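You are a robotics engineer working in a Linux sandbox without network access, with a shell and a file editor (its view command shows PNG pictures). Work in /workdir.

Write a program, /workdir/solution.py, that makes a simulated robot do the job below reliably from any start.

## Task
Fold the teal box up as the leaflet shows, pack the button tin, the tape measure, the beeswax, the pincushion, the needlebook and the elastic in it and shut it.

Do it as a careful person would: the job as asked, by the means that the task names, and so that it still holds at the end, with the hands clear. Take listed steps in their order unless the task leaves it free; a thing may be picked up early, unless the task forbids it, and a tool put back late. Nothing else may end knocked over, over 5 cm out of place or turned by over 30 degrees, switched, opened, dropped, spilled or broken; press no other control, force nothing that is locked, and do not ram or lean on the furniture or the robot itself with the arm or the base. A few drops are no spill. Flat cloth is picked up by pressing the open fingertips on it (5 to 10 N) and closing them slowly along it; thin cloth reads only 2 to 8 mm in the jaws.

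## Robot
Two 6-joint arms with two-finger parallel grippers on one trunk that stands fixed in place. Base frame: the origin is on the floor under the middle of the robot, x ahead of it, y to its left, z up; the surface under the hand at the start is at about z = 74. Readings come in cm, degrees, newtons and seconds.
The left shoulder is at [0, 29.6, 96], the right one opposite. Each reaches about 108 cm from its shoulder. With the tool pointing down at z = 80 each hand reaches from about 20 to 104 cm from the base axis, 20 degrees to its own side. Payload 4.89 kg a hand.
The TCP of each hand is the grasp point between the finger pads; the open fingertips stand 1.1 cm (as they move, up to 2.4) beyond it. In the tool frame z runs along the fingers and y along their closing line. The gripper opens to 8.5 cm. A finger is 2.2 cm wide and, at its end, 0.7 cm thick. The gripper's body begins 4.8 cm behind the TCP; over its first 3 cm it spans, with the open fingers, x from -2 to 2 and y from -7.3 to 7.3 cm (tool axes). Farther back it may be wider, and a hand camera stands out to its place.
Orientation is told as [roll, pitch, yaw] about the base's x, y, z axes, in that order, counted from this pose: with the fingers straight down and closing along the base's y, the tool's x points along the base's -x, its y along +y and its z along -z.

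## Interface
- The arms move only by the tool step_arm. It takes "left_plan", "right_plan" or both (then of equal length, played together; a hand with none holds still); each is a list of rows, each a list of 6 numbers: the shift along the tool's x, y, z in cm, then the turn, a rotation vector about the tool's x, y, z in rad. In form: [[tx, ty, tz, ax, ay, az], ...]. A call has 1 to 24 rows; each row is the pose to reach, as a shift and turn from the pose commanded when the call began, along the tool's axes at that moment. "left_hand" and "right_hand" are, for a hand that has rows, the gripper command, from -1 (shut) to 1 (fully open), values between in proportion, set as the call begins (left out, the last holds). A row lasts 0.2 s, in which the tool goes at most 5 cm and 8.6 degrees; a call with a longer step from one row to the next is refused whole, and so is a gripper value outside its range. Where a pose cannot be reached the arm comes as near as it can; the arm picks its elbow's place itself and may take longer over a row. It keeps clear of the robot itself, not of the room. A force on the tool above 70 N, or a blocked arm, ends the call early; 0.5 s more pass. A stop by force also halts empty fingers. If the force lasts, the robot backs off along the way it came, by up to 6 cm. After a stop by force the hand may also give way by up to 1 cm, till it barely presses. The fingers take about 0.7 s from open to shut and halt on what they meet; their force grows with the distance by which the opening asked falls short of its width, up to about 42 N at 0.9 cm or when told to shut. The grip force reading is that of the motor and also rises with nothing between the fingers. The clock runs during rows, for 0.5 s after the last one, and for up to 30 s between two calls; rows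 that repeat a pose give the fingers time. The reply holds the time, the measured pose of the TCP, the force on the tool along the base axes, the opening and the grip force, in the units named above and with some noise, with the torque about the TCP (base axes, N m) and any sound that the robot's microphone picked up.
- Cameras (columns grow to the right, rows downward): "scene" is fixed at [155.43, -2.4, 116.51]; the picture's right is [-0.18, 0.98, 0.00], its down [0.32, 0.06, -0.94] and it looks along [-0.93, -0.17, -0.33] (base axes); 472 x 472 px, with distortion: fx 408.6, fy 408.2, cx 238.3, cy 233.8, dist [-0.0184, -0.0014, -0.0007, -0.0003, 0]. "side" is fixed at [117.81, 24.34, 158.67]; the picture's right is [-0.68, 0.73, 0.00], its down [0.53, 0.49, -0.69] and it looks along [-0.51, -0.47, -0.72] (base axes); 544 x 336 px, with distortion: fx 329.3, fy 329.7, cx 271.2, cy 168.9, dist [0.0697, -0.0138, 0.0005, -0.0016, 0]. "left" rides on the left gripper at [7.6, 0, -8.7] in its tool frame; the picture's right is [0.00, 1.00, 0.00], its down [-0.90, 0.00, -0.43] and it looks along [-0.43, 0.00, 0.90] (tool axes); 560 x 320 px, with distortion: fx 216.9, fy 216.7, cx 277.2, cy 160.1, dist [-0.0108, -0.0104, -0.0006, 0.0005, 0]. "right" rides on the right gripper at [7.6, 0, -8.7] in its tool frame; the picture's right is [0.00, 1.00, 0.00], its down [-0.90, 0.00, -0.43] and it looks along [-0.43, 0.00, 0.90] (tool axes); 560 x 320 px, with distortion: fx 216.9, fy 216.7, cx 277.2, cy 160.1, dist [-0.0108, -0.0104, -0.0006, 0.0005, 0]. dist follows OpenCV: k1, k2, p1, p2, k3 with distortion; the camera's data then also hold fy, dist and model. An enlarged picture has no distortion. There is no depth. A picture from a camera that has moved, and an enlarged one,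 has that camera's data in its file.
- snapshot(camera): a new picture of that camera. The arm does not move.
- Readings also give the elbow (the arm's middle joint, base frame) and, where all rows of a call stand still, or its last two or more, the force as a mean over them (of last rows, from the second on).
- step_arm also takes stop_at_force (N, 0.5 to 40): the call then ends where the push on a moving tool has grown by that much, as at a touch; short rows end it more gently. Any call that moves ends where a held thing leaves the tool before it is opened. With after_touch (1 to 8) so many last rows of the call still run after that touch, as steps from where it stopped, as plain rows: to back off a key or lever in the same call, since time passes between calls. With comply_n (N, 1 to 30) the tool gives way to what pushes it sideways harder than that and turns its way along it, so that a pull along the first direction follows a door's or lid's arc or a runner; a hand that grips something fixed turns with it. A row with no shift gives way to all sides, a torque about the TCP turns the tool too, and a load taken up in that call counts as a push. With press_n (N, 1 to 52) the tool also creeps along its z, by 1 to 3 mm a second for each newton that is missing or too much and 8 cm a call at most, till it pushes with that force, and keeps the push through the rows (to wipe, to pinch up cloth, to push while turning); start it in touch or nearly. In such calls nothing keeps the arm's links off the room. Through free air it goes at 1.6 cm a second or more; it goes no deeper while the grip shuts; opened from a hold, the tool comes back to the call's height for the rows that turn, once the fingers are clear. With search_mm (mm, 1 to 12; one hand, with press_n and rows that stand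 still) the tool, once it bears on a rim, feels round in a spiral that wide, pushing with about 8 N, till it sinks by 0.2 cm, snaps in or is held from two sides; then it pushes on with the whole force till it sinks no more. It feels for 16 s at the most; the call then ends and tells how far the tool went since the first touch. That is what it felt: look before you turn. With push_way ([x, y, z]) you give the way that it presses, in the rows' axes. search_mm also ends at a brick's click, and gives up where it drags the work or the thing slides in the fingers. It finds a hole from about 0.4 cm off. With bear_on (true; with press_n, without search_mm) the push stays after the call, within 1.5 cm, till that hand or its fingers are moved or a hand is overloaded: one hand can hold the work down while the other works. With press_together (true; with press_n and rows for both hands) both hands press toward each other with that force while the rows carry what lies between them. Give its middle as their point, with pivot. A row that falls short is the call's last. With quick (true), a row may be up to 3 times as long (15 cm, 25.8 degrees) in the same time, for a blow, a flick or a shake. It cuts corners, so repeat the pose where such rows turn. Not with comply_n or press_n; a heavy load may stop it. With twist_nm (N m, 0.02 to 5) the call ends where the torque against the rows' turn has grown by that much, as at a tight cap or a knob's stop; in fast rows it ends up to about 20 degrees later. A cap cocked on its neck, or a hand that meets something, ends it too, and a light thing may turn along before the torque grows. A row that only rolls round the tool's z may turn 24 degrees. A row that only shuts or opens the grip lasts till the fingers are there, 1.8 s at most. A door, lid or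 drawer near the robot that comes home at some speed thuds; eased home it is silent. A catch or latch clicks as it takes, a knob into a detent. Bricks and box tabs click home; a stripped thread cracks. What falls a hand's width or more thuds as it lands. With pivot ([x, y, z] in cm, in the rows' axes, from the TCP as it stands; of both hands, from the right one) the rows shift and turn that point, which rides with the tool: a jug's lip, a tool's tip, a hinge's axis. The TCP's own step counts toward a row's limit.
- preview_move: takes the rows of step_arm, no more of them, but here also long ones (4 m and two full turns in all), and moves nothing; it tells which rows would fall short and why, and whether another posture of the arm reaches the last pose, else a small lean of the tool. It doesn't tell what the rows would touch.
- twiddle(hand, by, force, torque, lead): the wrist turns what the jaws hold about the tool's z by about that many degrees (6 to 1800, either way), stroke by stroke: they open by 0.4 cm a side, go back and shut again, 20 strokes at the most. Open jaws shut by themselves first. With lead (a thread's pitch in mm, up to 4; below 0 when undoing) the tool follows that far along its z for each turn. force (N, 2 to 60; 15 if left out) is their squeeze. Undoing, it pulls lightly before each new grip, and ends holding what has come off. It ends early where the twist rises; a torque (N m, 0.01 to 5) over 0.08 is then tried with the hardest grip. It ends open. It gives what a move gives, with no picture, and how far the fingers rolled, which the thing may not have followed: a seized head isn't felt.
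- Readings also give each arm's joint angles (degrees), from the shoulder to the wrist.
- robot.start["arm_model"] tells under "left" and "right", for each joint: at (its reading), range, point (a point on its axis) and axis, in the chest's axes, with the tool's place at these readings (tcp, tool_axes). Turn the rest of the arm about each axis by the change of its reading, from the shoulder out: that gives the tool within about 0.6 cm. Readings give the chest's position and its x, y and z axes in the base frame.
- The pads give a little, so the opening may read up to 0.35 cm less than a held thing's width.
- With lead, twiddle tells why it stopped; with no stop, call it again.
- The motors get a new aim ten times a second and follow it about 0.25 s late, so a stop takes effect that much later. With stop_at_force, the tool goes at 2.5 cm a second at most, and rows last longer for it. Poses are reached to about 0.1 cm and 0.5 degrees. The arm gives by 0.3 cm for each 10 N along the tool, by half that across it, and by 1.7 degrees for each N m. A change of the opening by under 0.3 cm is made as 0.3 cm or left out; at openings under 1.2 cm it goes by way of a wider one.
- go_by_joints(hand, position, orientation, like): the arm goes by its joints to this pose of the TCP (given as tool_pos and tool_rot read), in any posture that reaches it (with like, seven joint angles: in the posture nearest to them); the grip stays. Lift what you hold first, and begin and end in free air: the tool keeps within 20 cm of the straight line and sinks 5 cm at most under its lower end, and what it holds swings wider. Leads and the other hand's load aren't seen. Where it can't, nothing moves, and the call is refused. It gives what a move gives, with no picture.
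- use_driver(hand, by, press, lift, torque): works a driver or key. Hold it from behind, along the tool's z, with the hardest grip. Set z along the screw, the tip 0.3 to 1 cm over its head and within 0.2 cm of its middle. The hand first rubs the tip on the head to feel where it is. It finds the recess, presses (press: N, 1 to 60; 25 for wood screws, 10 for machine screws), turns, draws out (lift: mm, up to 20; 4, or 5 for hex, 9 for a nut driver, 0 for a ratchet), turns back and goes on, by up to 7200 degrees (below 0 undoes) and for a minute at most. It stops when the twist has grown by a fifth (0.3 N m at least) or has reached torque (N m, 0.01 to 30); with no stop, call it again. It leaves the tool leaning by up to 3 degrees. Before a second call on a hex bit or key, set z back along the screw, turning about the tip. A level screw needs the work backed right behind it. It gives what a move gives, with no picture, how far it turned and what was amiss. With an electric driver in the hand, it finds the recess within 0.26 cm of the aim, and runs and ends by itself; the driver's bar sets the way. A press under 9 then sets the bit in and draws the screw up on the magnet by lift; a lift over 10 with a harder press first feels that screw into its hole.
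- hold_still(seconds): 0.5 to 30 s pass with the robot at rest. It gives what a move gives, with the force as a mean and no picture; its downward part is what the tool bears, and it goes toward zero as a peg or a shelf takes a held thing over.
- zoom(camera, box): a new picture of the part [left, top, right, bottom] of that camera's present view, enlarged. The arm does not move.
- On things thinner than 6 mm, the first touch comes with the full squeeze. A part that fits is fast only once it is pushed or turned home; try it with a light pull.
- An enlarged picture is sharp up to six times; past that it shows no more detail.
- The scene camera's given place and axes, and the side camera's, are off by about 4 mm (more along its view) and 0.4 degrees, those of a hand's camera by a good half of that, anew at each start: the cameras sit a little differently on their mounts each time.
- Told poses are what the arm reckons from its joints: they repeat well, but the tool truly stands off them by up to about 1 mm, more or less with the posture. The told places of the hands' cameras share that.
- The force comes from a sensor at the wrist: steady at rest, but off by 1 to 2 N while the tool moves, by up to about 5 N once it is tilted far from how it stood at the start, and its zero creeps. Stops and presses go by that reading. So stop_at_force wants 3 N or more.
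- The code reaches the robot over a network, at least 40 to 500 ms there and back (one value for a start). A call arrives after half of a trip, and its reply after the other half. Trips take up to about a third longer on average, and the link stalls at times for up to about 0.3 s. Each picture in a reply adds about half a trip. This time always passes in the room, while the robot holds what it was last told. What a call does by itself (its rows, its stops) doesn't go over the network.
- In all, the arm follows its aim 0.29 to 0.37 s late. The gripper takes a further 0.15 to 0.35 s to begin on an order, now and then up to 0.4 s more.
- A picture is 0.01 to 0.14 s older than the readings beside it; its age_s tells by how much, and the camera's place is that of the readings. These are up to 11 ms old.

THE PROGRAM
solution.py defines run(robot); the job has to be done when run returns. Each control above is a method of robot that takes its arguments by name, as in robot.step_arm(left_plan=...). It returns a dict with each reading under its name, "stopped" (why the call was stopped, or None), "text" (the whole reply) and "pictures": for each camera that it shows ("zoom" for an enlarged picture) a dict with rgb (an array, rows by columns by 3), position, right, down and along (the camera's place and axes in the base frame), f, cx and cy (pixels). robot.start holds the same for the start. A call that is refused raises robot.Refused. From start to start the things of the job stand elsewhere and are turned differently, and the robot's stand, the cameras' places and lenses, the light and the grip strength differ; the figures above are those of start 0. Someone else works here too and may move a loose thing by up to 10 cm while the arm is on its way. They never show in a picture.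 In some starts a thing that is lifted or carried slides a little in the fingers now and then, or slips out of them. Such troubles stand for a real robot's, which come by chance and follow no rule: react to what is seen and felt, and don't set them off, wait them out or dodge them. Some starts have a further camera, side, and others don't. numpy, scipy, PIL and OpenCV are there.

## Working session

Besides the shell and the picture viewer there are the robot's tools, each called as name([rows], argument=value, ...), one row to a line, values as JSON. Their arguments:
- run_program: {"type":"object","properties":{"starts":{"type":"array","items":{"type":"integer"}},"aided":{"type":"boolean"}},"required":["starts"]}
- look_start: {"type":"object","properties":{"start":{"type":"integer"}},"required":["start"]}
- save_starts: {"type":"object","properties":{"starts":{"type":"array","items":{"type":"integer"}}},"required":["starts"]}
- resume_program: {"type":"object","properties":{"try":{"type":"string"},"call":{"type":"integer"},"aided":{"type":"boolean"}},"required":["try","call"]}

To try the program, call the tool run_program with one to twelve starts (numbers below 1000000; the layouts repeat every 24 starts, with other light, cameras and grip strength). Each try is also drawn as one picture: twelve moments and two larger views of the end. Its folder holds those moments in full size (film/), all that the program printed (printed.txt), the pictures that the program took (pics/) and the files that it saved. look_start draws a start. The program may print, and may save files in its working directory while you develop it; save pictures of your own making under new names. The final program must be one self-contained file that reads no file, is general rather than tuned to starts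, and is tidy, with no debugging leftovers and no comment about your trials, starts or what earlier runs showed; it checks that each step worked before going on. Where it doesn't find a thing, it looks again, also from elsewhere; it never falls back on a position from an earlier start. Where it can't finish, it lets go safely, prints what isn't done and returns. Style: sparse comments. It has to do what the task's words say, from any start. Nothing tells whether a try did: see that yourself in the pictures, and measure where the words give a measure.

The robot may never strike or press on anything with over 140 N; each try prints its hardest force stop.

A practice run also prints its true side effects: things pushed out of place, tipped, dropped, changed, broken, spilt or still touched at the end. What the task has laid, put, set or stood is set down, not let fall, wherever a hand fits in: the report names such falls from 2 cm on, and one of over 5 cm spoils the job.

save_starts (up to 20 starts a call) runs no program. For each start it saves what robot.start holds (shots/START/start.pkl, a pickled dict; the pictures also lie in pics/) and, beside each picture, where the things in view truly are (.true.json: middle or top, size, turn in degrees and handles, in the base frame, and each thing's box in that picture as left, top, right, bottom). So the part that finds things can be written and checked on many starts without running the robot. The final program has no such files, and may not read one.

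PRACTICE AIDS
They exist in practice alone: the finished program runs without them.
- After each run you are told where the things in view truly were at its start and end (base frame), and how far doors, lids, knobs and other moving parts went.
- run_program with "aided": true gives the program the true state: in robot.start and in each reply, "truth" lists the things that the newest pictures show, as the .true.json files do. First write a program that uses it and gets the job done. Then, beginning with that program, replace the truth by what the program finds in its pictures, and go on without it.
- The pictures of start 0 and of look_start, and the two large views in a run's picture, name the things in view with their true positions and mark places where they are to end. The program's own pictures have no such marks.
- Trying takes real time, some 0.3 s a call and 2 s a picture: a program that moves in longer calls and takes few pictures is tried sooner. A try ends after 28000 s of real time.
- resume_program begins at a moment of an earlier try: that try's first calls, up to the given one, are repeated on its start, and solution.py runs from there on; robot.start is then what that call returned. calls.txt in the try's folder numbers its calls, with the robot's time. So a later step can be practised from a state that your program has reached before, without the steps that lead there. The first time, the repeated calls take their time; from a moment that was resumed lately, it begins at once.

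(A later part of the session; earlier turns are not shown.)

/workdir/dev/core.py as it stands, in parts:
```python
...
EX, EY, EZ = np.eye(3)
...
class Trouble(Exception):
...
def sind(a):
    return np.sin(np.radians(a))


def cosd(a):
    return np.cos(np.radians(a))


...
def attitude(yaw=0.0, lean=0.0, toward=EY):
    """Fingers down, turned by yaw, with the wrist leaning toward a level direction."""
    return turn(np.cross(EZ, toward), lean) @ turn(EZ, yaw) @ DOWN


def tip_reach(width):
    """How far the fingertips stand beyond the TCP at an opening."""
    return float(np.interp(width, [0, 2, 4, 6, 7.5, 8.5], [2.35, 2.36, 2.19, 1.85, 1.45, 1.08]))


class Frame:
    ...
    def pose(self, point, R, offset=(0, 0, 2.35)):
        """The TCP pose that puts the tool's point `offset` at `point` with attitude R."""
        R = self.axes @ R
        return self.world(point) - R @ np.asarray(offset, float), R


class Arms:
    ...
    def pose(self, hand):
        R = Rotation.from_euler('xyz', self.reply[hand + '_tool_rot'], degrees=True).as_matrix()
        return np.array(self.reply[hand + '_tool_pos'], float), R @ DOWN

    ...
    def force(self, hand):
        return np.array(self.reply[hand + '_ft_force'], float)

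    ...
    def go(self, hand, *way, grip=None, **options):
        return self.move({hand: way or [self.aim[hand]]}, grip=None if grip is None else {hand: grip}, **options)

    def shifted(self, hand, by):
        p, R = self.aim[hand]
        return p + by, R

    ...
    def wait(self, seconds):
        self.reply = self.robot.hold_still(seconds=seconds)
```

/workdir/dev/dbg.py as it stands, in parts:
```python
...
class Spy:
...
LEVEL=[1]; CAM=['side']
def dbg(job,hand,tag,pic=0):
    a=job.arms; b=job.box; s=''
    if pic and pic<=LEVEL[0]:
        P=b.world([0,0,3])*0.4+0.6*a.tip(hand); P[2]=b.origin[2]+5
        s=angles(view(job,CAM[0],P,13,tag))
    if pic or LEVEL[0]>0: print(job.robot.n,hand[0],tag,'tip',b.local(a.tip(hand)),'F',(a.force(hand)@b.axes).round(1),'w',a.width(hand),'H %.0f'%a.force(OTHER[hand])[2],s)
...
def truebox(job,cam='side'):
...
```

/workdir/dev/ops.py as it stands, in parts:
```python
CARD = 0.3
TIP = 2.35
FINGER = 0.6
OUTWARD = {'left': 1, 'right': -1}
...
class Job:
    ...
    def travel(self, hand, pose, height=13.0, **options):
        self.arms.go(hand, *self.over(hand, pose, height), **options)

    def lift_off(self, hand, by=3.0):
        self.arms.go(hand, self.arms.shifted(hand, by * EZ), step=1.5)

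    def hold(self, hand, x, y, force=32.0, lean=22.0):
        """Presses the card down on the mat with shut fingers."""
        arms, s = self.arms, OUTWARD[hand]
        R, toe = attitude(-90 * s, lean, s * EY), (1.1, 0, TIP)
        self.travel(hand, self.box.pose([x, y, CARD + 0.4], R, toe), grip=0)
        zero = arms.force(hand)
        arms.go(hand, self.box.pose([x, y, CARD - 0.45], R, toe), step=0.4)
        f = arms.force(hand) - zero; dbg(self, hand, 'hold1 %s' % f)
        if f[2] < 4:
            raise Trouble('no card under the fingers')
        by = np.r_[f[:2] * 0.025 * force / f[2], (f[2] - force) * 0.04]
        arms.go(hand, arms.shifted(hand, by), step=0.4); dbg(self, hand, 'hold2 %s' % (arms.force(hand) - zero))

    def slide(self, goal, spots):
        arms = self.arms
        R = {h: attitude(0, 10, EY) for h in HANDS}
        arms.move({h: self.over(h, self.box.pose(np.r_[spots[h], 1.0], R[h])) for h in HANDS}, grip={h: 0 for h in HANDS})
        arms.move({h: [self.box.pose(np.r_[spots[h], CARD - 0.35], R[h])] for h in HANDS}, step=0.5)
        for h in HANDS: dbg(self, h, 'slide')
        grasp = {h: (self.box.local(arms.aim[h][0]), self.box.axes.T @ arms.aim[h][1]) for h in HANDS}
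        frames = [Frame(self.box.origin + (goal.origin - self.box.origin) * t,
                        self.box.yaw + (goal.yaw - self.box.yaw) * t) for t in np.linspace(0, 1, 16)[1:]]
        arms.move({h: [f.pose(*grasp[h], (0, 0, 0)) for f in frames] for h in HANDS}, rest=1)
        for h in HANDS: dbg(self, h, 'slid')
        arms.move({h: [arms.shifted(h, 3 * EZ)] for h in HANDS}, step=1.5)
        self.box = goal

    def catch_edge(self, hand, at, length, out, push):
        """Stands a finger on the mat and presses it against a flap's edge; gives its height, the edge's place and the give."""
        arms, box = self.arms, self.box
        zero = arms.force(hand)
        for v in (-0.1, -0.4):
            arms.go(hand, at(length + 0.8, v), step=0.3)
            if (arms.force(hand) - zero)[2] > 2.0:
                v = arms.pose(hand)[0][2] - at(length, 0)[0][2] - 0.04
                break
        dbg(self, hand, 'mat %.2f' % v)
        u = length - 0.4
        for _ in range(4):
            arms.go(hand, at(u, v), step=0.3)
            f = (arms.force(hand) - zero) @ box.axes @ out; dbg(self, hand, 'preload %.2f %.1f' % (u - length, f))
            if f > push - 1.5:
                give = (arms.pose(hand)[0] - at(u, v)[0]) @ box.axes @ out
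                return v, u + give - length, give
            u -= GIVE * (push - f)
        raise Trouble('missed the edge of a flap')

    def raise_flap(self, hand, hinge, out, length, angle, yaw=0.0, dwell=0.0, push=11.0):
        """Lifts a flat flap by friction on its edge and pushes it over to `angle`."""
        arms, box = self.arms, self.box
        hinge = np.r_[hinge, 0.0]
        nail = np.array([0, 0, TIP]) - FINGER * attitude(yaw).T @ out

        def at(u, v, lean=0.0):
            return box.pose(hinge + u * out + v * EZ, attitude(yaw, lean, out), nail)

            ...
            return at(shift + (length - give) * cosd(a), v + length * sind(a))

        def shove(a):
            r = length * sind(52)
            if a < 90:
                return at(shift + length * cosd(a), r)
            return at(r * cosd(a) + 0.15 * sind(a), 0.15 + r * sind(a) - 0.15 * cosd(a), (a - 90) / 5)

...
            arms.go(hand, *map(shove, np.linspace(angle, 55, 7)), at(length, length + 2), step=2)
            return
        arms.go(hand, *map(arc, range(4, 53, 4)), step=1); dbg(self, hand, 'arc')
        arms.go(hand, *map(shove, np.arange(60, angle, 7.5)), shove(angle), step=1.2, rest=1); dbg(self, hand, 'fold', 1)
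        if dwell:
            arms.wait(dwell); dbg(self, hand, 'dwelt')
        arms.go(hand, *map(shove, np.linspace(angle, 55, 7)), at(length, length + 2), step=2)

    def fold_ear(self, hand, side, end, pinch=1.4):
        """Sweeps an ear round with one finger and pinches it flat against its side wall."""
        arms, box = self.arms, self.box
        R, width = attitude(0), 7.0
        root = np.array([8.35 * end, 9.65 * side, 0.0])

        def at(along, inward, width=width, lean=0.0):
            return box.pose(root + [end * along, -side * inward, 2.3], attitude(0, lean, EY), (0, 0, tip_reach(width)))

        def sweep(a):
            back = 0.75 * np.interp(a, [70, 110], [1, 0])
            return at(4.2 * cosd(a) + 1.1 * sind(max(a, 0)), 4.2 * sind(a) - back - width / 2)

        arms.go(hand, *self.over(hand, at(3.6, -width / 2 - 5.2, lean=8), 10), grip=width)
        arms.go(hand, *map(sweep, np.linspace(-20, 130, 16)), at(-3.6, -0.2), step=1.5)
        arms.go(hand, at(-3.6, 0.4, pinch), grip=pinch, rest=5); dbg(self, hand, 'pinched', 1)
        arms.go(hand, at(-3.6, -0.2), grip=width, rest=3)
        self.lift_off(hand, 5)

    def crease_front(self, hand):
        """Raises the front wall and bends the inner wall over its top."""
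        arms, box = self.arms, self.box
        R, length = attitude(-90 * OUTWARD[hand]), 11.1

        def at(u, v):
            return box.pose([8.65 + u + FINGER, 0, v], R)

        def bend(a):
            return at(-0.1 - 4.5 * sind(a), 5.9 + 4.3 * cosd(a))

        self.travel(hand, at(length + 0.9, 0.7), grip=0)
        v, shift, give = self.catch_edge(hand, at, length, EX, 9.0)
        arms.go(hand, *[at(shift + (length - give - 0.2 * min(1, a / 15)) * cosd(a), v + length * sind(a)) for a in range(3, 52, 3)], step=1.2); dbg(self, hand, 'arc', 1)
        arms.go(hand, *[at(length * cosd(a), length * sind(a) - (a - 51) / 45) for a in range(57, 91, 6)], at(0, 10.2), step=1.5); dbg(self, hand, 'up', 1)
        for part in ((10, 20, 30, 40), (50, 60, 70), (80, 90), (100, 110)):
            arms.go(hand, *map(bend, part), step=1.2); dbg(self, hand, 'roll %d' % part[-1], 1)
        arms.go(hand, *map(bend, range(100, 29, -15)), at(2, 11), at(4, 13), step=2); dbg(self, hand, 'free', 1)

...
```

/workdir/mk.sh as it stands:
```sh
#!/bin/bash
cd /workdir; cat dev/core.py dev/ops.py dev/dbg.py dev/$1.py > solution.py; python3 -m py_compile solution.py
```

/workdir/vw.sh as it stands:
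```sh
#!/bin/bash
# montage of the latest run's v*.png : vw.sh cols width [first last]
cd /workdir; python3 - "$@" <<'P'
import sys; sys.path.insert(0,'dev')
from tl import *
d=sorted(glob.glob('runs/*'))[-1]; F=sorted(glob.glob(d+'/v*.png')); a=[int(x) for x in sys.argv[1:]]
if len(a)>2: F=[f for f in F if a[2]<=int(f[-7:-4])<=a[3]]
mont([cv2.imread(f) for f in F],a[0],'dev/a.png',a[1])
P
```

resume_program(try="runs/016_start14", call=72, aided=true)

```text
start 14: the program ran to its end; ended at 170 s after 39 calls; force stops 0; side effects: kit box is still touched; picture: runs/017_start14/film.png
truly, at the start (base frame, cm): teal box middle [64.0, -13.4, 74.3], turned 78.0 degrees; button tin middle [102.0, -31.0, 75.9], turned -180.0 degrees; teal box inside top [63.9, -13.4, 74.4], turned 78.0 degrees; tape measure middle [93.0, -22.0, 75.8], turned -180.0 degrees; beeswax middle [102.0, -13.0, 75.8], turned -180.0 degrees; pincushion middle [93.0, -31.0, 75.9], turned -180.0 degrees; needlebook middle [102.0, -22.0, 75.8], turned -176.0 degrees; elastic middle [93.0, -13.0, 75.8], turned 177.0 degrees; helicopter leaflet middle [48.0, -48.9, 87.3], turned 0.0 degrees; lower rotor middle [62.5, -62.3, 74.7], turned 0.0 degrees; teal box right back ear middle [55.5, 0.9, 74.3], turned to 0.0 degrees (shut 90.0, open 0.0); helicopter frame middle [56.5, -68.5, 75.8], turned 0.0 degrees; teal box left side middle [61.5, -25.5, 74.3], turned to 0.0 degrees (shut 90.0, open 0.0); teal box right lid wing middle [44.4, 2.2, 74.3], turned to 0.0 degrees (shut 90.0, open 0.0); teal box right side middle [66.6, -1.4, 74.3], turned to 0.0 degrees (shut 90.0, open 0.0); teal box left back ear middle [50.5, -23.1, 74.3], turned to 0.0 degrees (shut 90.0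, open 0.0)
truly, at the end (base frame, cm): teal box middle [60.7, -7.8, 74.3], turned 87.0 degrees; button tin middle [102.0, -31.0, 75.9], turned -180.0 degrees; teal box inside top [60.5, -7.8, 74.4], turned 87.0 degrees; tape measure middle [93.0, -22.0, 75.8], turned -180.0 degrees; beeswax middle [102.0, -13.0, 75.8], turned -180.0 degrees; pincushion middle [93.0, -31.0, 75.9], turned -180.0 degrees; needlebook middle [102.0, -22.0, 75.8], turned -176.0 degrees; elastic middle [93.0, -13.0, 75.8], turned 177.0 degrees; teal box right side middle [61.2, 2.9, 76.7], turned to 64.8 degrees (shut 90.0, open 0.0); teal box right front ear middle [69.4, -0.1, 77.9], turned to 90.0 degrees (shut 90.0, open 0.0); teal box right back ear middle [52.8, 0.7, 77.9], turned to 89.9 degrees (shut 90.0, open 0.0); teal box left front ear middle [68.6, -16.1, 77.8], turned to 90.5 degrees (shut 90.0, open 0.0); teal box front wall middle [72.0, -8.4, 74.4], turned to 1.7 degrees (shut 90.0, open 0.0); teal box wall top middle [75.0, -8.6, 74.4], turned to -0.8 degrees (shut 90.0, open 0.0); teal box back wall middle [49.4, -7.2, 74.3], turned to 0.0 degrees (shut 90.0, open 0.0); teal box inner wall middle [77.9, -8.7, 74.5], turned to -0.5 degrees (shut 90.0, open 0.0)
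truly, parts that move: teal box right back ear turns from 90 (shut) to 0 (open) degrees: 0 at the start, 0 to 89.9 on the way, 89.9 at the end; teal box left side turns from 90 (shut) to 0 (open) degrees: 0 at the start, 0 to 142.8 on the way, 69.6 at the end; teal box right lid wing turns from 90 (shut) to 0 (open) degrees: 0 at the start, 0 to 0 on the way, 0 at the end; teal box right side turns from 90 (shut) to 0 (open) degrees: 0 at the start, 0 to 64.8 on the way, 64.8 at the end; teal box left back ear turns from 90 (shut) to 0 (open) degrees: 0 at the start, -17.9 to 169.2 on the way, 90.2 at the end; teal box right front ear turns from 90 (shut) to 0 (open) degrees: 90.1 at the start, 90 to 90.1 on the way, 90 at the end; teal box front wall turns from 90 (shut) to 0 (open) degrees: 0 at the start, 0 to 1.7 on the way, 1.7 at the end; teal box back wall turns from 90 (shut) to 0 (open) degrees: 0 at the start, 0 to 0 on the way, 0 at the end
73 BOX [60.68 -7.84] -3.0 tilt 0 N=70 P=65 NF=91 PF=90 NB=90 PB=90
75 r mat 0.03 tip [21.24 -0.08  0.07] F [-1.  -0.7  4.1] w 0.0 H 28 
76 r preload -0.40 7.3 tip [20.29  0.04  0.08] F [7.2 0.6 0.9] w 0.0 H 28 
77 r preload -0.48 9.1 tip [20.26  0.02  0.08] F [9.  0.8 0.6] w 0.0 H 28 
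79 r arc tip [15.91 -0.05  8.67] F [ 0.  -0.5  0.1] w 0.0 H 28 P=65 NF=90 PF=90 PB=90 FW=2 WT=-1
81 r up tip [ 9.35 -0.02 10.26] F [-0.1 -0.3  0.1] w 0.0 H 28 P=65 NF=90 PF=90 PB=90 FW=2 WT=-1
83 r roll 40 tip [ 6.39 -0.01  9.24] F [-0.2 -0.3  0.4] w 0.0 H 28 P=65 NF=90 PF=90 NB=90 PB=90 FW=2 WT=-1
85 r roll 70 tip [5.01 0.02 7.42] F [ 0.3 -0.4  0.5] w 0.0 H 28 N=70 P=65 NF=90 PF=90 PB=90 FW=2 WT=-1
87 r roll 90 tip [ 4.76 -0.    5.96] F [-0.2  0.1  0.5] w 0.0 H 29 N=70 P=65 NF=90 PF=90 PB=90 FW=2 WT=-1
89 r roll 110 tip [4.99 0.04 4.5 ] F [-0.5 -0.3  0.7] w 0.0 H 29 N=70 P=65 NF=90 PF=90 PB=90 FW=2 WT=-1
91 r free tip [13.32 -0.05 12.98] F [-0.7 -0.  -0.1] w 0.0 H 29 N=70 P=65 NF=90 PF=90 NB=90 PB=90 FW=2
94 r lean tip [11.46 -0.01  7.67] F [ 0.2 -0.1  0.3] w 4.55 H 28 P=65 NF=90 PF=90 PB=90 FW=2 WT=-1
96 r over tip [ 6.96 -0.02  5.73] F [-0.3 -0.2  0.7] w 4.55 H 28 P=65 NF=90 PF=90 PB=90 FW=2 WT=-1
98 r down tip [7.   0.   4.35] F [-0.4 -0.3  0.8] w 4.55 H 28 P=65 NF=90 PF=90 PB=90 FW=2 WT=-1
100 r down tip [6.97 0.01 3.02] F [-0.3 -0.4  0.3] w 4.55 H 29 P=65 NF=90 PF=90 PB=90 FW=2 WT=-1
101 r pinch 3.6 gf 0 tip [ 7.31 -0.    2.47] F [-0.5 -0.1  0.4] w 3.56 H 28 
103 r pinch 2.6 gf 0 tip [ 7.8  -0.03  2.21] F [-0.5 -0.6  0.4] w 2.57 H 28 P=65 NF=90 PF=90 PB=90 FW=2 WT=-1
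104 r pinch 1.7 gf 0 tip [8.2  0.02 2.03] F [-0.6 -0.7  0.1] w 1.68 H 28 
106 r pinch 1.2 gf 0 tip [ 8.4  -0.01  2.03] F [-0.8 -0.4  0.4] w 1.16 H 28 P=65 NF=90 PF=90 PB=90 FW=2 WT=-1
108 r pinch 0.9 gf 0 tip [ 8.5  -0.04  2.03] F [-0.5 -0.1  0. ] w 0.82 H 28 P=65 NF=90 PF=90 PB=90 FW=2 WT=-1
111 BOX [60.67 -7.83] -3.0 tilt 0 P=65 NF=90 PF=90 PB=90 FW=2 WT=-1
```

```bash
cd /workdir
python3 - <<'E'
s=open('dev/ops.py').read()
s=s.replace("""        arms.go(hand, *map(arc, range(4, 53, 4)), step=1); dbg(self, hand, 'arc')
""","""        if LEVEL[0] > 1:
            for part in ((4, 8, 12), (16, 20, 24), (28, 32, 36), (40, 44, 48, 52)):
                arms.go(hand, *map(arc, part), step=1); dbg(self, hand, 'arc %d' % part[-1], 1)
            arms.go(hand, *map(shove, (60, 70, 80, 90)), step=1.2); dbg(self, hand, 'up', 1)
            arms.go(hand, *map(shove, (100, 110, 120)), step=1.2); dbg(self, hand, '120', 1)
            arms.go(hand, *map(shove, np.arange(127, angle, 7.5)), shove(angle), step=1.2, rest=1); dbg(self, hand, 'fold', 1)
            arms.go(hand, *map(shove, np.linspace(angle, 55, 7)), at(length, length + 2), step=2)
            return
        arms.go(hand, *map(arc, range(4, 53, 4)), step=1); dbg(self, hand, 'arc')
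""")
open('dev/ops.py','w').write(s)
E
cat > dev/x3.py <<'E'
def run(robot):
    job=Job(Spy(robot,72)); arms=job.arms; truebox(job); LEVEL[0]=2
    job.raise_flap('right',[14.3,0],EX,5.45,160,yaw=90,push=13); truebox(job)
E
./mk.sh x3
```

```text
(no output)
```

resume_program(try="runs/016_start14", call=72, aided=true)

```text
start 14: the program ran to its end; ended at 149 s after 22 calls; force stops 0; side effects: kit box is still touched; picture: runs/018_start14/film.png
truly, at the start (base frame, cm): teal box middle [64.0, -13.4, 74.3], turned 78.0 degrees; button tin middle [102.0, -31.0, 75.9], turned -180.0 degrees; teal box inside top [63.9, -13.4, 74.4], turned 78.0 degrees; tape measure middle [93.0, -22.0, 75.8], turned -180.0 degrees; beeswax middle [102.0, -13.0, 75.8], turned -180.0 degrees; pincushion middle [93.0, -31.0, 75.9], turned -180.0 degrees; needlebook middle [102.0, -22.0, 75.8], turned -176.0 degrees; elastic middle [93.0, -13.0, 75.8], turned 177.0 degrees; helicopter leaflet middle [48.0, -48.9, 87.3], turned 0.0 degrees; lower rotor middle [62.5, -62.3, 74.7], turned 0.0 degrees; teal box right back ear middle [55.5, 0.9, 74.3], turned to 0.0 degrees (shut 90.0, open 0.0); helicopter frame middle [56.5, -68.5, 75.8], turned 0.0 degrees; teal box left side middle [61.5, -25.5, 74.3], turned to 0.0 degrees (shut 90.0, open 0.0); teal box right lid wing middle [44.4, 2.2, 74.3], turned to 0.0 degrees (shut 90.0, open 0.0); teal box right side middle [66.6, -1.4, 74.3], turned to 0.0 degrees (shut 90.0, open 0.0); teal box left back ear middle [50.5, -23.1, 74.3], turned to 0.0 degrees (shut 90.0, open 0.0)
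truly, at the end (base frame, cm): teal box middle [60.6, -7.8, 74.3], turned 87.0 degrees; button tin middle [102.0, -31.0, 75.9], turned -180.0 degrees; teal box inside top [60.4, -7.8, 74.4], turned 87.0 degrees; tape measure middle [93.0, -22.0, 75.8], turned -180.0 degrees; beeswax middle [102.0, -13.0, 75.8], turned -180.0 degrees; pincushion middle [93.0, -31.0, 75.9], turned -180.0 degrees; needlebook middle [102.0, -22.0, 75.8], turned -176.0 degrees; elastic middle [93.0, -13.0, 75.8], turned 177.0 degrees; teal box right side middle [61.2, 3.0, 76.7], turned to 64.8 degrees (shut 90.0, open 0.0); teal box inner wall middle [75.1, -8.6, 77.6], turned to 2.7 degrees (shut 90.0, open 0.0); teal box right front ear middle [69.3, -0.2, 77.9], turned to 90.1 degrees (shut 90.0, open 0.0); teal box right back ear middle [52.7, 0.8, 77.9], turned to 89.8 degrees (shut 90.0, open 0.0); teal box wall top middle [74.6, -8.6, 74.7], turned to 76.8 degrees (shut 90.0, open 0.0); teal box front wall middle [71.9, -8.4, 74.3], turned to 1.1 degrees (shut 90.0, open 0.0); teal box back wall middle [49.3, -7.2, 74.3], turned to 0.0 degrees (shut 90.0, open 0.0); teal box left front ear middle [68.4, -16.1, 77.8], turned to 90.6 degrees (shut 90.0, open 0.0)
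truly, parts that move: teal box right back ear turns from 90 (shut) to 0 (open) degrees: 0 at the start, 0 to 89.9 on the way, 89.8 at the end; teal box left side turns from 90 (shut) to 0 (open) degrees: 0 at the start, 0 to 69.6 on the way, 69.6 at the end; teal box right lid wing turns from 90 (shut) to 0 (open) degrees: 0 at the start, 0 to 0 on the way, 0 at the end; teal box right side turns from 90 (shut) to 0 (open) degrees: 0 at the start, 0 to 64.8 on the way, 64.8 at the end; teal box left back ear turns from 90 (shut) to 0 (open) degrees: 0 at the start, 0 to 90.2 on the way, 90.2 at the end; teal box left front ear turns from 90 (shut) to 0 (open) degrees: 91.2 at the start, 90.5 to 92 on the way, 90.6 at the end; teal box right front ear turns from 90 (shut) to 0 (open) degrees: 90 at the start, 90 to 92 on the way, 90.1 at the end; teal box front wall turns from 90 (shut) to 0 (open) degrees: -0 at the start, -0.1 to 3.5 on the way, 1.1 at the end
73 BOX [60.68 -7.84] -3.0 tilt 0 N=70 P=65 NF=91 PF=90 NB=90 PB=90
75 r mat 0.03 tip [21.23 -0.08  0.07] F [-0.6 -0.4  4.1] w 0.0 H 28 
76 r preload -0.40 8.1 tip [20.28 -0.03  0.06] F [7.6 1.  0.8] w 0.0 H 28 
77 r preload -0.64 11.2 tip [20.18 -0.1   0.13] F [10.6 -1.2  0.3] w 0.0 H 28 
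78 r preload -0.74 13.4 tip [20.14 -0.12  0.14] F [12.8 -1.6  0.1] w 0.0 H 28 
80 r arc 12 tip [20.   -0.12  1.32] F [12.  -1.6  0.9] w 0.0 H 28 P=65 NF=90 PF=90 PB=90 FW=1 WT=5 IW=5
82 r arc 24 tip [19.66 -0.13  2.45] F [11.2 -1.5  1.6] w 0.0 H 29 P=65 NF=90 PF=90 PB=90 FW=3 WT=10 IW=10
84 r arc 36 tip [19.16 -0.13  3.47] F [11.1 -1.7  3.4] w 0.0 H 28 P=65 NF=90 PF=90 PB=90 FW=4 WT=16 IW=15
86 r arc 52 tip [18.1  -0.11  4.55] F [ 7.  -1.9  3.1] w 0.0 H 28 P=65 NF=90 PF=90 PB=90 FW=1 WT=36 IW=15
88 r up tip [15.61 -0.12  5.59] F [ 7.9 -3.2 20.4] w 0.0 H 27 P=65 NF=90 PF=90 PB=90 WT=64 IW=15
90 r 120 tip [13.04 -0.07  5.1 ] F [-4.5 -3.2 25.5] w 0.0 H 27 P=65 NF=90 PF=90 PB=90 WT=94 IW=14
92 r fold tip [10.97  0.04  1.74] F [ 0.7 -0.3  4.4] w 0.0 H 28 P=65 NF=92 PF=92 PB=90 WT=147 IW=11
94 BOX [60.56 -7.81] -3.3 tilt 0 P=65 NF=91 PF=90 PB=90 FW=1 WT=77 IW=3
```

```bash
cd /workdir && python3 - <<'E'
s=open('dev/ops.py').read()
i=s.index('    def raise_flap'); j=s.index('    def fold_ear'); k=s.index('    def crease_front')
rf='''    def lift_edge(self, hand, at, length, out, push, clear=0.8):
        """Lifts a flat panel by friction on its edge and lets it spring back part of the way."""
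        self.travel(hand, at(length + clear, 0.7), grip=0)
        v, shift, give = self.catch_edge(hand, at, length, out, push, clear)
        up = [at(shift + (length - give) * cosd(a), v + length * sind(a)) for a in range(4, 61, 4)]
        back = [at(shift + (length + r) * cosd(a), v + length * sind(a)) for a, r in ((52, -0.2), (44, 0), (36, 0.4), (30, 1.6))]
        self.arms.go(hand, *up, step=1); dbg(self, hand, 'arc', 2)
        self.arms.go(hand, *back, step=1); dbg(self, hand, 'back', 2)

    def raise_flap(self, hand, hinge, out, length, angle, yaw=0.0, dwell=0.0, push=12.0):
        """Lifts a flat flap and pushes it over to `angle` by its outer face."""
        arms, box = self.arms, self.box
        hinge = np.r_[hinge, 0.0]
        nail = np.array([0, 0, TIP]) - FINGER * attitude(yaw).T @ out
        r = length - 1.15

        def at(u, v, lean=0.0):
            return box.pose(hinge + u * out + v * EZ, attitude(yaw, lean, out), nail)

        def shove(a):
            if a < 90:
                return at(length * cosd(a) + 0.15 * sind(a), length * sind(a) - 1.0)
            return at(r * cosd(a) + 0.15 * sind(a), 0.15 + r * sind(a) - 0.15 * cosd(a), (a - 90) / 5)

        self.lift_edge(hand, at, length, out, push)
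        arms.go(hand, at(length + 1.0, 1.0), *map(shove, np.arange(22, angle, 8)), shove(angle), step=1.2, rest=1); dbg(self, hand, 'fold', 1)
        if dwell:
            arms.wait(dwell); dbg(self, hand, 'dwelt')
        arms.go(hand, *map(shove, np.linspace(angle, 55, 7)), at(length, length + 2), step=2)

'''
fr='''    def lift_front(self, hand):
        def at(u, v):
            return self.box.pose([8.65 + u + 1.1, 0, v], attitude(0))

        self.lift_edge(hand, at, 5.5, EX, 12.0, clear=2.3)
        self.arms.go(hand, at(7.5, 4), at(7.5, 11)); dbg(self, hand, 'free', 1)

    def tuck_front(self, hand):
        """Pushes the front wall up with one finger, rolls the inner wall over with the other and pinches it home."""
        arms, box = self.arms, self.box
        yaw = -90 * OUTWARD[hand]
        outward = attitude(yaw).T @ EX

        def at(x, z, width, lean=0.0):
            return box.pose([x, 0, z], attitude(yaw, lean, EX), outward * width / 2 + [0, 0, tip_reach(width)])

        def wall(a):
            return at(8.65 + 4.3 * cosd(a) + 0.15 * sind(a), 0.15 + 4.3 * sind(a) - 0.15 * cosd(a), 8.0, 30)

        self.travel(hand, at(15.5, 1.2, 8.0, 30), grip=8.0); dbg(self, hand, 'ready', 1)
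        arms.go(hand, *map(wall, range(20, 61, 10)), step=1.2); dbg(self, hand, 'wall60', 1)
        arms.go(hand, *map(wall, (70, 80, 88)), step=1.2); dbg(self, hand, 'wall88', 1)
        arms.go(hand, at(9.1, 4.45, 6.5, 30), grip=6.5, rest=2)
        arms.go(hand, at(9.0, 4.45, 4.8, 30), grip=4.8, rest=2); dbg(self, hand, 'narrow', 1)
        arms.go(hand, at(8.9, 4.45, 4.8, 15), swing=5); dbg(self, hand, 'lean15', 1)
        arms.go(hand, at(8.9, 4.45, 4.8, 0), swing=5); dbg(self, hand, 'lean0', 1)
        arms.go(hand, at(8.9, 3.3, 4.8), step=0.4); dbg(self, hand, 'down', 1)
        for w, z in ((3.7, 2.6), (2.7, 2.2), (1.8, 2.0), (1.3, 2.0), (0.9, 2.0)):
            arms.go(hand, at(8.95 - (0.15 if w < 1.4 else 0), z, w), grip=w, rest=3); dbg(self, hand, 'pinch %.1f gf %.0f' % (w, arms.reply[hand + '_gripper_force']), 1)
        arms.go(hand, grip=3.5, rest=3)
        self.lift_off(hand, 7)
'''
s=s[:i]+rf+s[j:k]+fr
s=s.replace("def catch_edge(self, hand, at, length, out, push):","def catch_edge(self, hand, at, length, out, push, clear):").replace("at(length + 0.8, v), step=0.3)","at(length + clear, v), step=0.3)")
open('dev/ops.py','w').write(s)
E
cat > dev/x3.py <<'E'
def run(robot):
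    job=Job(Spy(robot,93)); arms=job.arms; truebox(job); LEVEL[0]=2
    job.lift_front('right'); job.tuck_front('right'); truebox(job)
E
./mk.sh x3
```

```text
(no output)
```

resume_program(try="runs/018_start14", call=93, aided=true)

```text
start 14: the program ran to its end; ended at 199 s after 39 calls; force stops 0; side effects: kit box is still touched; picture: runs/019_start14/film.png
truly, at the start (base frame, cm): teal box middle [64.0, -13.4, 74.3], turned 78.0 degrees; button tin middle [102.0, -31.0, 75.9], turned -180.0 degrees; teal box inside top [63.9, -13.4, 74.4], turned 78.0 degrees; tape measure middle [93.0, -22.0, 75.8], turned -180.0 degrees; beeswax middle [102.0, -13.0, 75.8], turned -180.0 degrees; pincushion middle [93.0, -31.0, 75.9], turned -180.0 degrees; needlebook middle [102.0, -22.0, 75.8], turned -176.0 degrees; elastic middle [93.0, -13.0, 75.8], turned 177.0 degrees; helicopter leaflet middle [48.0, -48.9, 87.3], turned 0.0 degrees; lower rotor middle [62.5, -62.3, 74.7], turned 0.0 degrees; teal box right back ear middle [55.5, 0.9, 74.3], turned to 0.0 degrees (shut 90.0, open 0.0); helicopter frame middle [56.5, -68.5, 75.8], turned 0.0 degrees; teal box left side middle [61.5, -25.5, 74.3], turned to 0.0 degrees (shut 90.0, open 0.0); teal box right lid wing middle [44.4, 2.2, 74.3], turned to 0.0 degrees (shut 90.0, open 0.0); teal box right side middle [66.6, -1.4, 74.3], turned to 0.0 degrees (shut 90.0, open 0.0); teal box left back ear middle [50.5, -23.1, 74.3], turned to 0.0 degrees (shut 90.0, open 0.0)
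truly, at the end (base frame, cm): teal box middle [56.9, -7.6, 74.3], turned 84.0 degrees; button tin middle [102.0, -31.0, 75.9], turned -180.0 degrees; teal box inside top [56.8, -7.5, 74.4], turned 84.0 degrees; tape measure middle [93.0, -22.0, 75.8], turned -180.0 degrees; beeswax middle [102.0, -13.0, 75.8], turned -180.0 degrees; pincushion middle [93.0, -31.0, 75.9], turned -180.0 degrees; needlebook middle [102.0, -22.0, 75.8], turned -176.0 degrees; elastic middle [93.0, -13.0, 75.8], turned 177.0 degrees; teal box inner wall middle [69.2, -8.8, 80.8], turned to -0.1 degrees (shut 90.0, open 0.0); teal box right front ear middle [66.0, -0.3, 77.9], turned to 89.7 degrees (shut 90.0, open 0.0); teal box right side middle [58.0, 3.2, 76.7], turned to 64.8 degrees (shut 90.0, open 0.0); teal box wall top middle [69.7, -8.8, 77.9], turned to 60.3 degrees (shut 90.0, open 0.0); teal box front wall middle [67.6, -8.6, 75.9], turned to 37.9 degrees (shut 90.0, open 0.0); teal box left front ear middle [64.4, -16.2, 77.8], turned to 90.1 degrees (shut 90.0, open 0.0); teal box right back ear middle [49.4, 1.3, 77.9], turned to 89.4 degrees (shut 90.0, open 0.0); teal box back wall middle [45.6, -6.4, 74.3], turned to -0.0 degrees (shut 90.0, open 0.0)
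truly, parts that move: teal box right back ear turns from 90 (shut) to 0 (open) degrees: 0 at the start, 0 to 89.9 on the way, 89.4 at the end; teal box left side turns from 90 (shut) to 0 (open) degrees: 0 at the start, 0 to 69.6 on the way, 69.6 at the end; teal box right lid wing turns from 90 (shut) to 0 (open) degrees: 0 at the start, 0 to 0 on the way, 0 at the end; teal box right side turns from 90 (shut) to 0 (open) degrees: 0 at the start, 0 to 64.8 on the way, 64.8 at the end; teal box left back ear turns from 90 (shut) to 0 (open) degrees: 0 at the start, 0 to 90.2 on the way, 90.2 at the end; teal box left front ear turns from 90 (shut) to 0 (open) degrees: 91.2 at the start, 90.1 to 92 on the way, 90.1 at the end; teal box right front ear turns from 90 (shut) to 0 (open) degrees: 90 at the start, 89.7 to 92 on the way, 89.7 at the end; teal box front wall turns from 90 (shut) to 0 (open) degrees: -0 at the start, -0.1 to 69.5 on the way, 37.9 at the end
94 BOX [60.56 -7.81] -3.3 tilt 0 P=65 NF=91 PF=90 PB=90 FW=1 WT=77 IW=3
96 r mat 0.04 tip [17.59  0.04  0.08] F [-0.1  1.2  3.1] w 0.0 H 28 
97 r preload -0.40 10.1 tip [15.21  0.01  0.13] F [10.1  1.2  0.1] w 0.0 H 29 
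98 r preload -0.49 11.4 tip [15.21  0.    0.2 ] F [11.4 -0.1  0. ] w 0.0 H 29 
100 r arc tip [12.27  0.01  4.81] F [ 3.  -1.8 -0.4] w 0.0 H 28 P=65 NF=91 PF=90 PB=90 FW=63 WT=78 IW=3
102 r back tip [15.82  0.04  2.82] F [-0.8 -0.4  0.3] w 0.0 H 28 P=65 NF=91 PF=90 PB=90 FW=29 WT=77 IW=3
104 r free tip [17.36  0.05 10.97] F [-0.5 -0.5  0. ] w 0.0 H 28 P=65 NF=90 PF=90 PB=90 FW=29 WT=77 IW=3
106 r ready tip [11.54  0.02  2.2 ] F [-1.   0.1  0.8] w 7.99 H 29 P=65 NF=90 PF=90 PB=90 FW=29 WT=77 IW=3
108 r wall60 tip [7.08 0.04 4.74] F [ 1.1 -0.7 -0.7] w 8.09 H 28 P=65 NF=90 PF=90 PB=90 FW=57 WT=77 IW=3
110 r wall88 tip [ 5.59 -0.27  5.19] F [16.5 -6.1 -9.6] w 8.48 H 32 P=65 NF=90 PF=90 PB=90 FW=68 WT=72 IW=2
113 r narrow tip [ 7.32 -0.17  5.16] F [11.9 -4.1 -1.1] w 6.01 H 30 P=65 NF=90 PF=90 PB=90 FW=66 WT=74 IW=2
115 r lean15 tip [ 7.15 -0.19  4.55] F [18.3 -4.1 -2.4] w 5.64 H 30 P=65 NF=90 PF=92 PB=90 FW=70 WT=73 IW=3
 ! 116 ['stopped in row 3 (right hand): the held thing left the tool; the commanded pose is now the measured one']
117 r lean0 tip [ 7.29 -0.39  3.98] F [ 1.7 -0.7 -0.7] w 4.72 H 3 P=65 NF=90 PF=90 PB=90 FW=61 WT=72 IW=2
119 r down tip [6.5  0.04 2.92] F [ 1.2 -1.8  1. ] w 4.72 H 2 P=65 NF=90 PF=90 PB=90 FW=54 WT=72 IW=2
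121 r pinch 3.7 gf 1 tip [7.03 0.02 2.43] F [ 1.3 -0.9  1.5] w 3.76 H 2 P=65 NF=90 PF=90 PB=89 FW=48 WT=72 IW=2
123 r pinch 2.7 gf 0 tip [ 7.52 -0.03  2.19] F [ 0.4 -0.5 -0.2] w 2.67 H 2 N=70 P=65 NF=90 PF=90 PB=89 FW=42 WT=68 IW=1
125 r pinch 1.8 gf 7 tip [7.9  0.03 2.16] F [-0.2  0.4  3.2] w 2.08 H 2 N=70 P=65 NF=90 PF=90 PB=89 FW=40 WT=65
127 r pinch 1.3 gf 12 tip [8.03 0.05 2.34] F [-1.7 -0.4  7.5] w 1.85 H 1 N=70 P=65 NF=90 PF=90 PB=89 FW=42 WT=62 IW=-1
129 r pinch 0.9 gf 21 tip [8.13 0.08 2.37] F [-2.5  1.4  7.4] w 1.75 H 2 P=65 NF=90 PF=90 PB=89 FW=42 WT=62 IW=-1
132 BOX [56.91 -7.58] -5.7 tilt 0 P=65 NF=90 PF=90 PB=89 FW=38 WT=60
```

```bash
cd /workdir && ./vw.sh 3 544 100 117
```

```text
(no output)
```

View /workdir/dev/a.png

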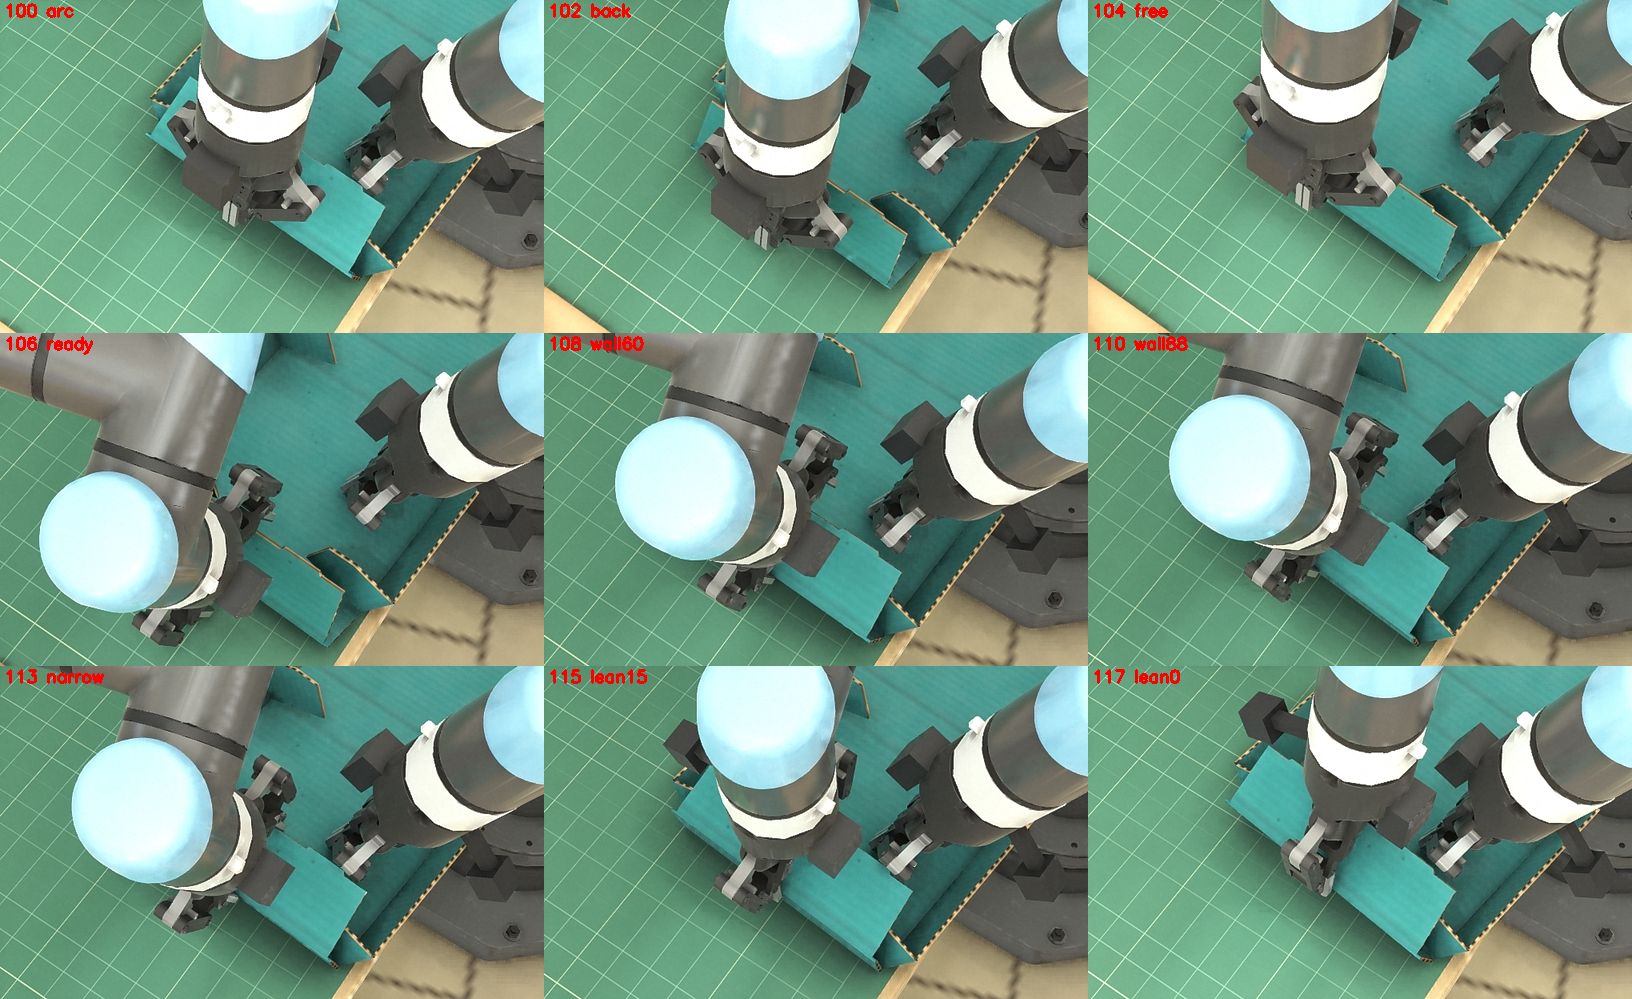

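```bash
cd /workdir && python3 - <<'E'
s=open('dev/ops.py').read()
i=s.index('    def hold('); j=s.index('    def slide')
s=s[:i]+'''    def hold(self, hand, x, y, force=32.0, lean=22.0):
        """Presses the card down on the mat with shut fingers, and leaves the push on."""
        arms, s = self.arms, OUTWARD[hand]
        R, toe = attitude(-90 * s, lean, s * EY), (1.1, 0, TIP)
        self.travel(hand, self.box.pose([x, y, CARD + 0.4], R, toe), grip=0)
        zero = arms.force(hand)
        arms.go(hand, self.box.pose([x, y, CARD - 0.45], R, toe), step=0.4)
        f = arms.force(hand) - zero; dbg(self, hand, 'hold1 %s' % f)
        if f[2] < 4:
            raise Trouble('no card under the fingers')
        arms.go(hand, arms.shifted(hand, np.r_[f[:2] * 0.025 * force / f[2], (f[2] - force) * 0.04]), step=0.4)
        arms.go(hand, press_n=force, push_way=(-R[2]).tolist(), bear_on=True); dbg(self, hand, 'hold2 %s' % (arms.force(hand) - zero))

    def release(self, hand):
        self.lift_off(hand, 4)
        self.arms.aim[hand] = self.arms.pose(hand)

'''+s[j:]
open('dev/ops.py','w').write(s)
E
cat > dev/x3.py <<'E'
def run(robot):
    job=Job(Spy(robot,104)); arms=job.arms; LEVEL[0]=2
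    truebox(job); job.release('left'); job.hold('left',-3.3,4.5,38); truebox(job)
    job.tuck_front('right'); truebox(job)
E
./mk.sh x3
```

```text
(no output)
```

resume_program(try="runs/019_start14", call=104, aided=true)

```text
start 14: the program ran to its end; ended at 201 s after 35 calls; force stops 0; side effects: kit box is still touched; kit box inner is still touched; picture: runs/020_start14/film.png
truly, at the start (base frame, cm): teal box middle [64.0, -13.4, 74.3], turned 78.0 degrees; button tin middle [102.0, -31.0, 75.9], turned -180.0 degrees; teal box inside top [63.9, -13.4, 74.4], turned 78.0 degrees; tape measure middle [93.0, -22.0, 75.8], turned -180.0 degrees; beeswax middle [102.0, -13.0, 75.8], turned -180.0 degrees; pincushion middle [93.0, -31.0, 75.9], turned -180.0 degrees; needlebook middle [102.0, -22.0, 75.8], turned -176.0 degrees; elastic middle [93.0, -13.0, 75.8], turned 177.0 degrees; helicopter leaflet middle [48.0, -48.9, 87.3], turned 0.0 degrees; lower rotor middle [62.5, -62.3, 74.7], turned 0.0 degrees; teal box right back ear middle [55.5, 0.9, 74.3], turned to 0.0 degrees (shut 90.0, open 0.0); helicopter frame middle [56.5, -68.5, 75.8], turned 0.0 degrees; teal box left side middle [61.5, -25.5, 74.3], turned to 0.0 degrees (shut 90.0, open 0.0); teal box right lid wing middle [44.4, 2.2, 74.3], turned to 0.0 degrees (shut 90.0, open 0.0); teal box right side middle [66.6, -1.4, 74.3], turned to 0.0 degrees (shut 90.0, open 0.0); teal box left back ear middle [50.5, -23.1, 74.3], turned to 0.0 degrees (shut 90.0, open 0.0)
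truly, at the end (base frame, cm): teal box middle [60.5, -7.7, 74.3], turned 87.0 degrees; button tin middle [102.0, -31.0, 75.9], turned -180.0 degrees; teal box inside top [60.4, -7.7, 74.4], turned 87.0 degrees; tape measure middle [93.0, -22.0, 75.8], turned -180.0 degrees; beeswax middle [102.0, -13.0, 75.8], turned -180.0 degrees; pincushion middle [93.0, -31.0, 75.9], turned -180.0 degrees; needlebook middle [102.0, -22.0, 75.8], turned -176.0 degrees; elastic middle [93.0, -13.0, 75.8], turned 177.0 degrees; teal box inner wall middle [69.8, -8.3, 81.3], turned to 1.0 degrees (shut 90.0, open 0.0); teal box wall top middle [71.7, -8.4, 79.1], turned to 70.4 degrees (shut 90.0, open 0.0); teal box right back ear middle [52.6, 0.3, 77.6], turned to 89.8 degrees (shut 90.0, open 0.0); teal box front wall middle [70.5, -8.3, 76.6], turned to 59.1 degrees (shut 90.0, open 0.0); teal box right side middle [61.1, 2.6, 76.8], turned to 73.4 degrees (shut 90.0, open 0.0); teal box left front ear middle [68.4, -15.3, 77.3], turned to 90.5 degrees (shut 90.0, open 0.0); teal box right front ear middle [69.3, -0.6, 77.6], turned to 90.1 degrees (shut 90.0, open 0.0); teal box back wall middle [49.2, -7.1, 74.3], turned to 0.0 degrees (shut 90.0, open 0.0)
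truly, parts that move: teal box right back ear turns from 90 (shut) to 0 (open) degrees: 0 at the start, 0 to 89.8 on the way, 89.8 at the end; teal box left side turns from 90 (shut) to 0 (open) degrees: 0 at the start, 0 to 0 on the way, 0 at the end; teal box right lid wing turns from 90 (shut) to 0 (open) degrees: 0 at the start, 0 to 0 on the way, 0 at the end; teal box right side turns from 90 (shut) to 0 (open) degrees: 0 at the start, 0 to 78.4 on the way, 73.4 at the end; teal box left back ear turns from 90 (shut) to 0 (open) degrees: 0 at the start, 0 to 90.2 on the way, 90.2 at the end; teal box inner wall turns from 90 (shut) to 0 (open) degrees: 2.7 at the start, 1 to 8.1 on the way, 1 at the end; teal box right front ear turns from 90 (shut) to 0 (open) degrees: 90.1 at the start, 90.1 to 132.3 on the way, 90.1 at the end; teal box wall top turns from 90 (shut) to 0 (open) degrees: 76.8 at the start, 64 to 90.8 on the way, 70.4 at the end
105 BOX [60.56 -7.81] -3.3 tilt 0 P=65 NF=90 PF=90 PB=90 FW=29 WT=77 IW=3
108 l hold1 [-2.4  1.4 11. ] tip [-3.27  3.42  0.77] F [-2.8  1.6 11.5] w 0.0 H 0 
110 l hold2 [-5.6  0.1 37. ] tip [-3.26  3.43  0.74] F [-5.9  0.2 37.5] w 0.0 H 0 
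111 BOX [60.47 -7.76] -3.0 tilt 0 P=65 PF=90 NB=90 PB=90 FW=29 WT=77 IW=3
113 r ready tip [11.45 -0.02  2.25] F [-1.  -0.5  0.8] w 7.99 H 38 P=65 NF=90 PF=90 PB=90 FW=29 WT=77 IW=3
115 r wall60 tip [ 6.95 -0.02  4.71] F [ 1.  -1.  -1.4] w 8.09 H 37 P=65 NF=90 PF=90 PB=90 FW=59 WT=77 IW=3
117 r wall88 tip [ 5.03 -0.02  5.45] F [ 2.9  0.1 -2.1] w 8.12 H 37 P=65 NF=107 PF=110 PB=90 FW=85 WT=65 IW=2
120 r narrow tip [6.91 0.   5.38] F [3.3 0.4 0.5] w 6.11 H 37 P=65 NF=92 PF=96 PB=90 FW=76 WT=67 IW=2
122 r lean15 tip [ 6.54 -0.01  4.71] F [2.8 1.6 0.6] w 5.97 H 37 P=69 NF=107 PF=114 PB=90 FW=80 WT=75 IW=5
124 r lean0 tip [ 6.3  -0.02  4.13] F [-2.5 -0.9  0.1] w 5.87 H 36 P=78 NF=121 PF=132 PB=90 FW=86 WT=80 IW=8
126 r down tip [6.68 0.   3.84] F [-1.1 -2.6 16.6] w 5.84 H 36 P=78 NF=117 PF=130 PB=90 FW=82 WT=83 IW=8
128 r pinch 3.7 gf 18 tip [7.38 0.02 3.29] F [ 2.  -0.4 15.8] w 5.78 H 37 P=78 NF=108 PF=121 PB=90 FW=75 WT=87 IW=8
130 r pinch 2.7 gf 21 tip [8.   0.02 2.92] F [ 5.  -0.7 13.6] w 5.71 H 37 P=78 NF=100 PF=113 PB=90 FW=68 WT=91 IW=7
132 r pinch 1.8 gf 14 tip [8.47 0.02 2.61] F [ 6.   0.4 11.6] w 5.15 H 37 P=74 NF=91 PF=97 PB=90 FW=68 WT=85 IW=3
134 r pinch 1.3 gf 13 tip [8.51 0.03 2.62] F [ 4.9  0.3 10.9] w 5.15 H 37 P=74 NF=91 PF=96 PB=90 FW=68 WT=85 IW=3
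136 r pinch 0.9 gf 12 tip [8.65 0.01 2.56] F [ 4.1 -0.4 10.1] w 5.15 H 36 P=74 NF=91 PF=95 PB=90 FW=66 WT=85 IW=4
 ! 138 ['stopped in row 4 (right hand): the held thing left the tool; the commanded pose is now the measured one']
139 BOX [60.54 -7.73] -3.1 tilt 0 P=73 NF=90 PF=90 PB=90 FW=59 WT=70 IW=1
```

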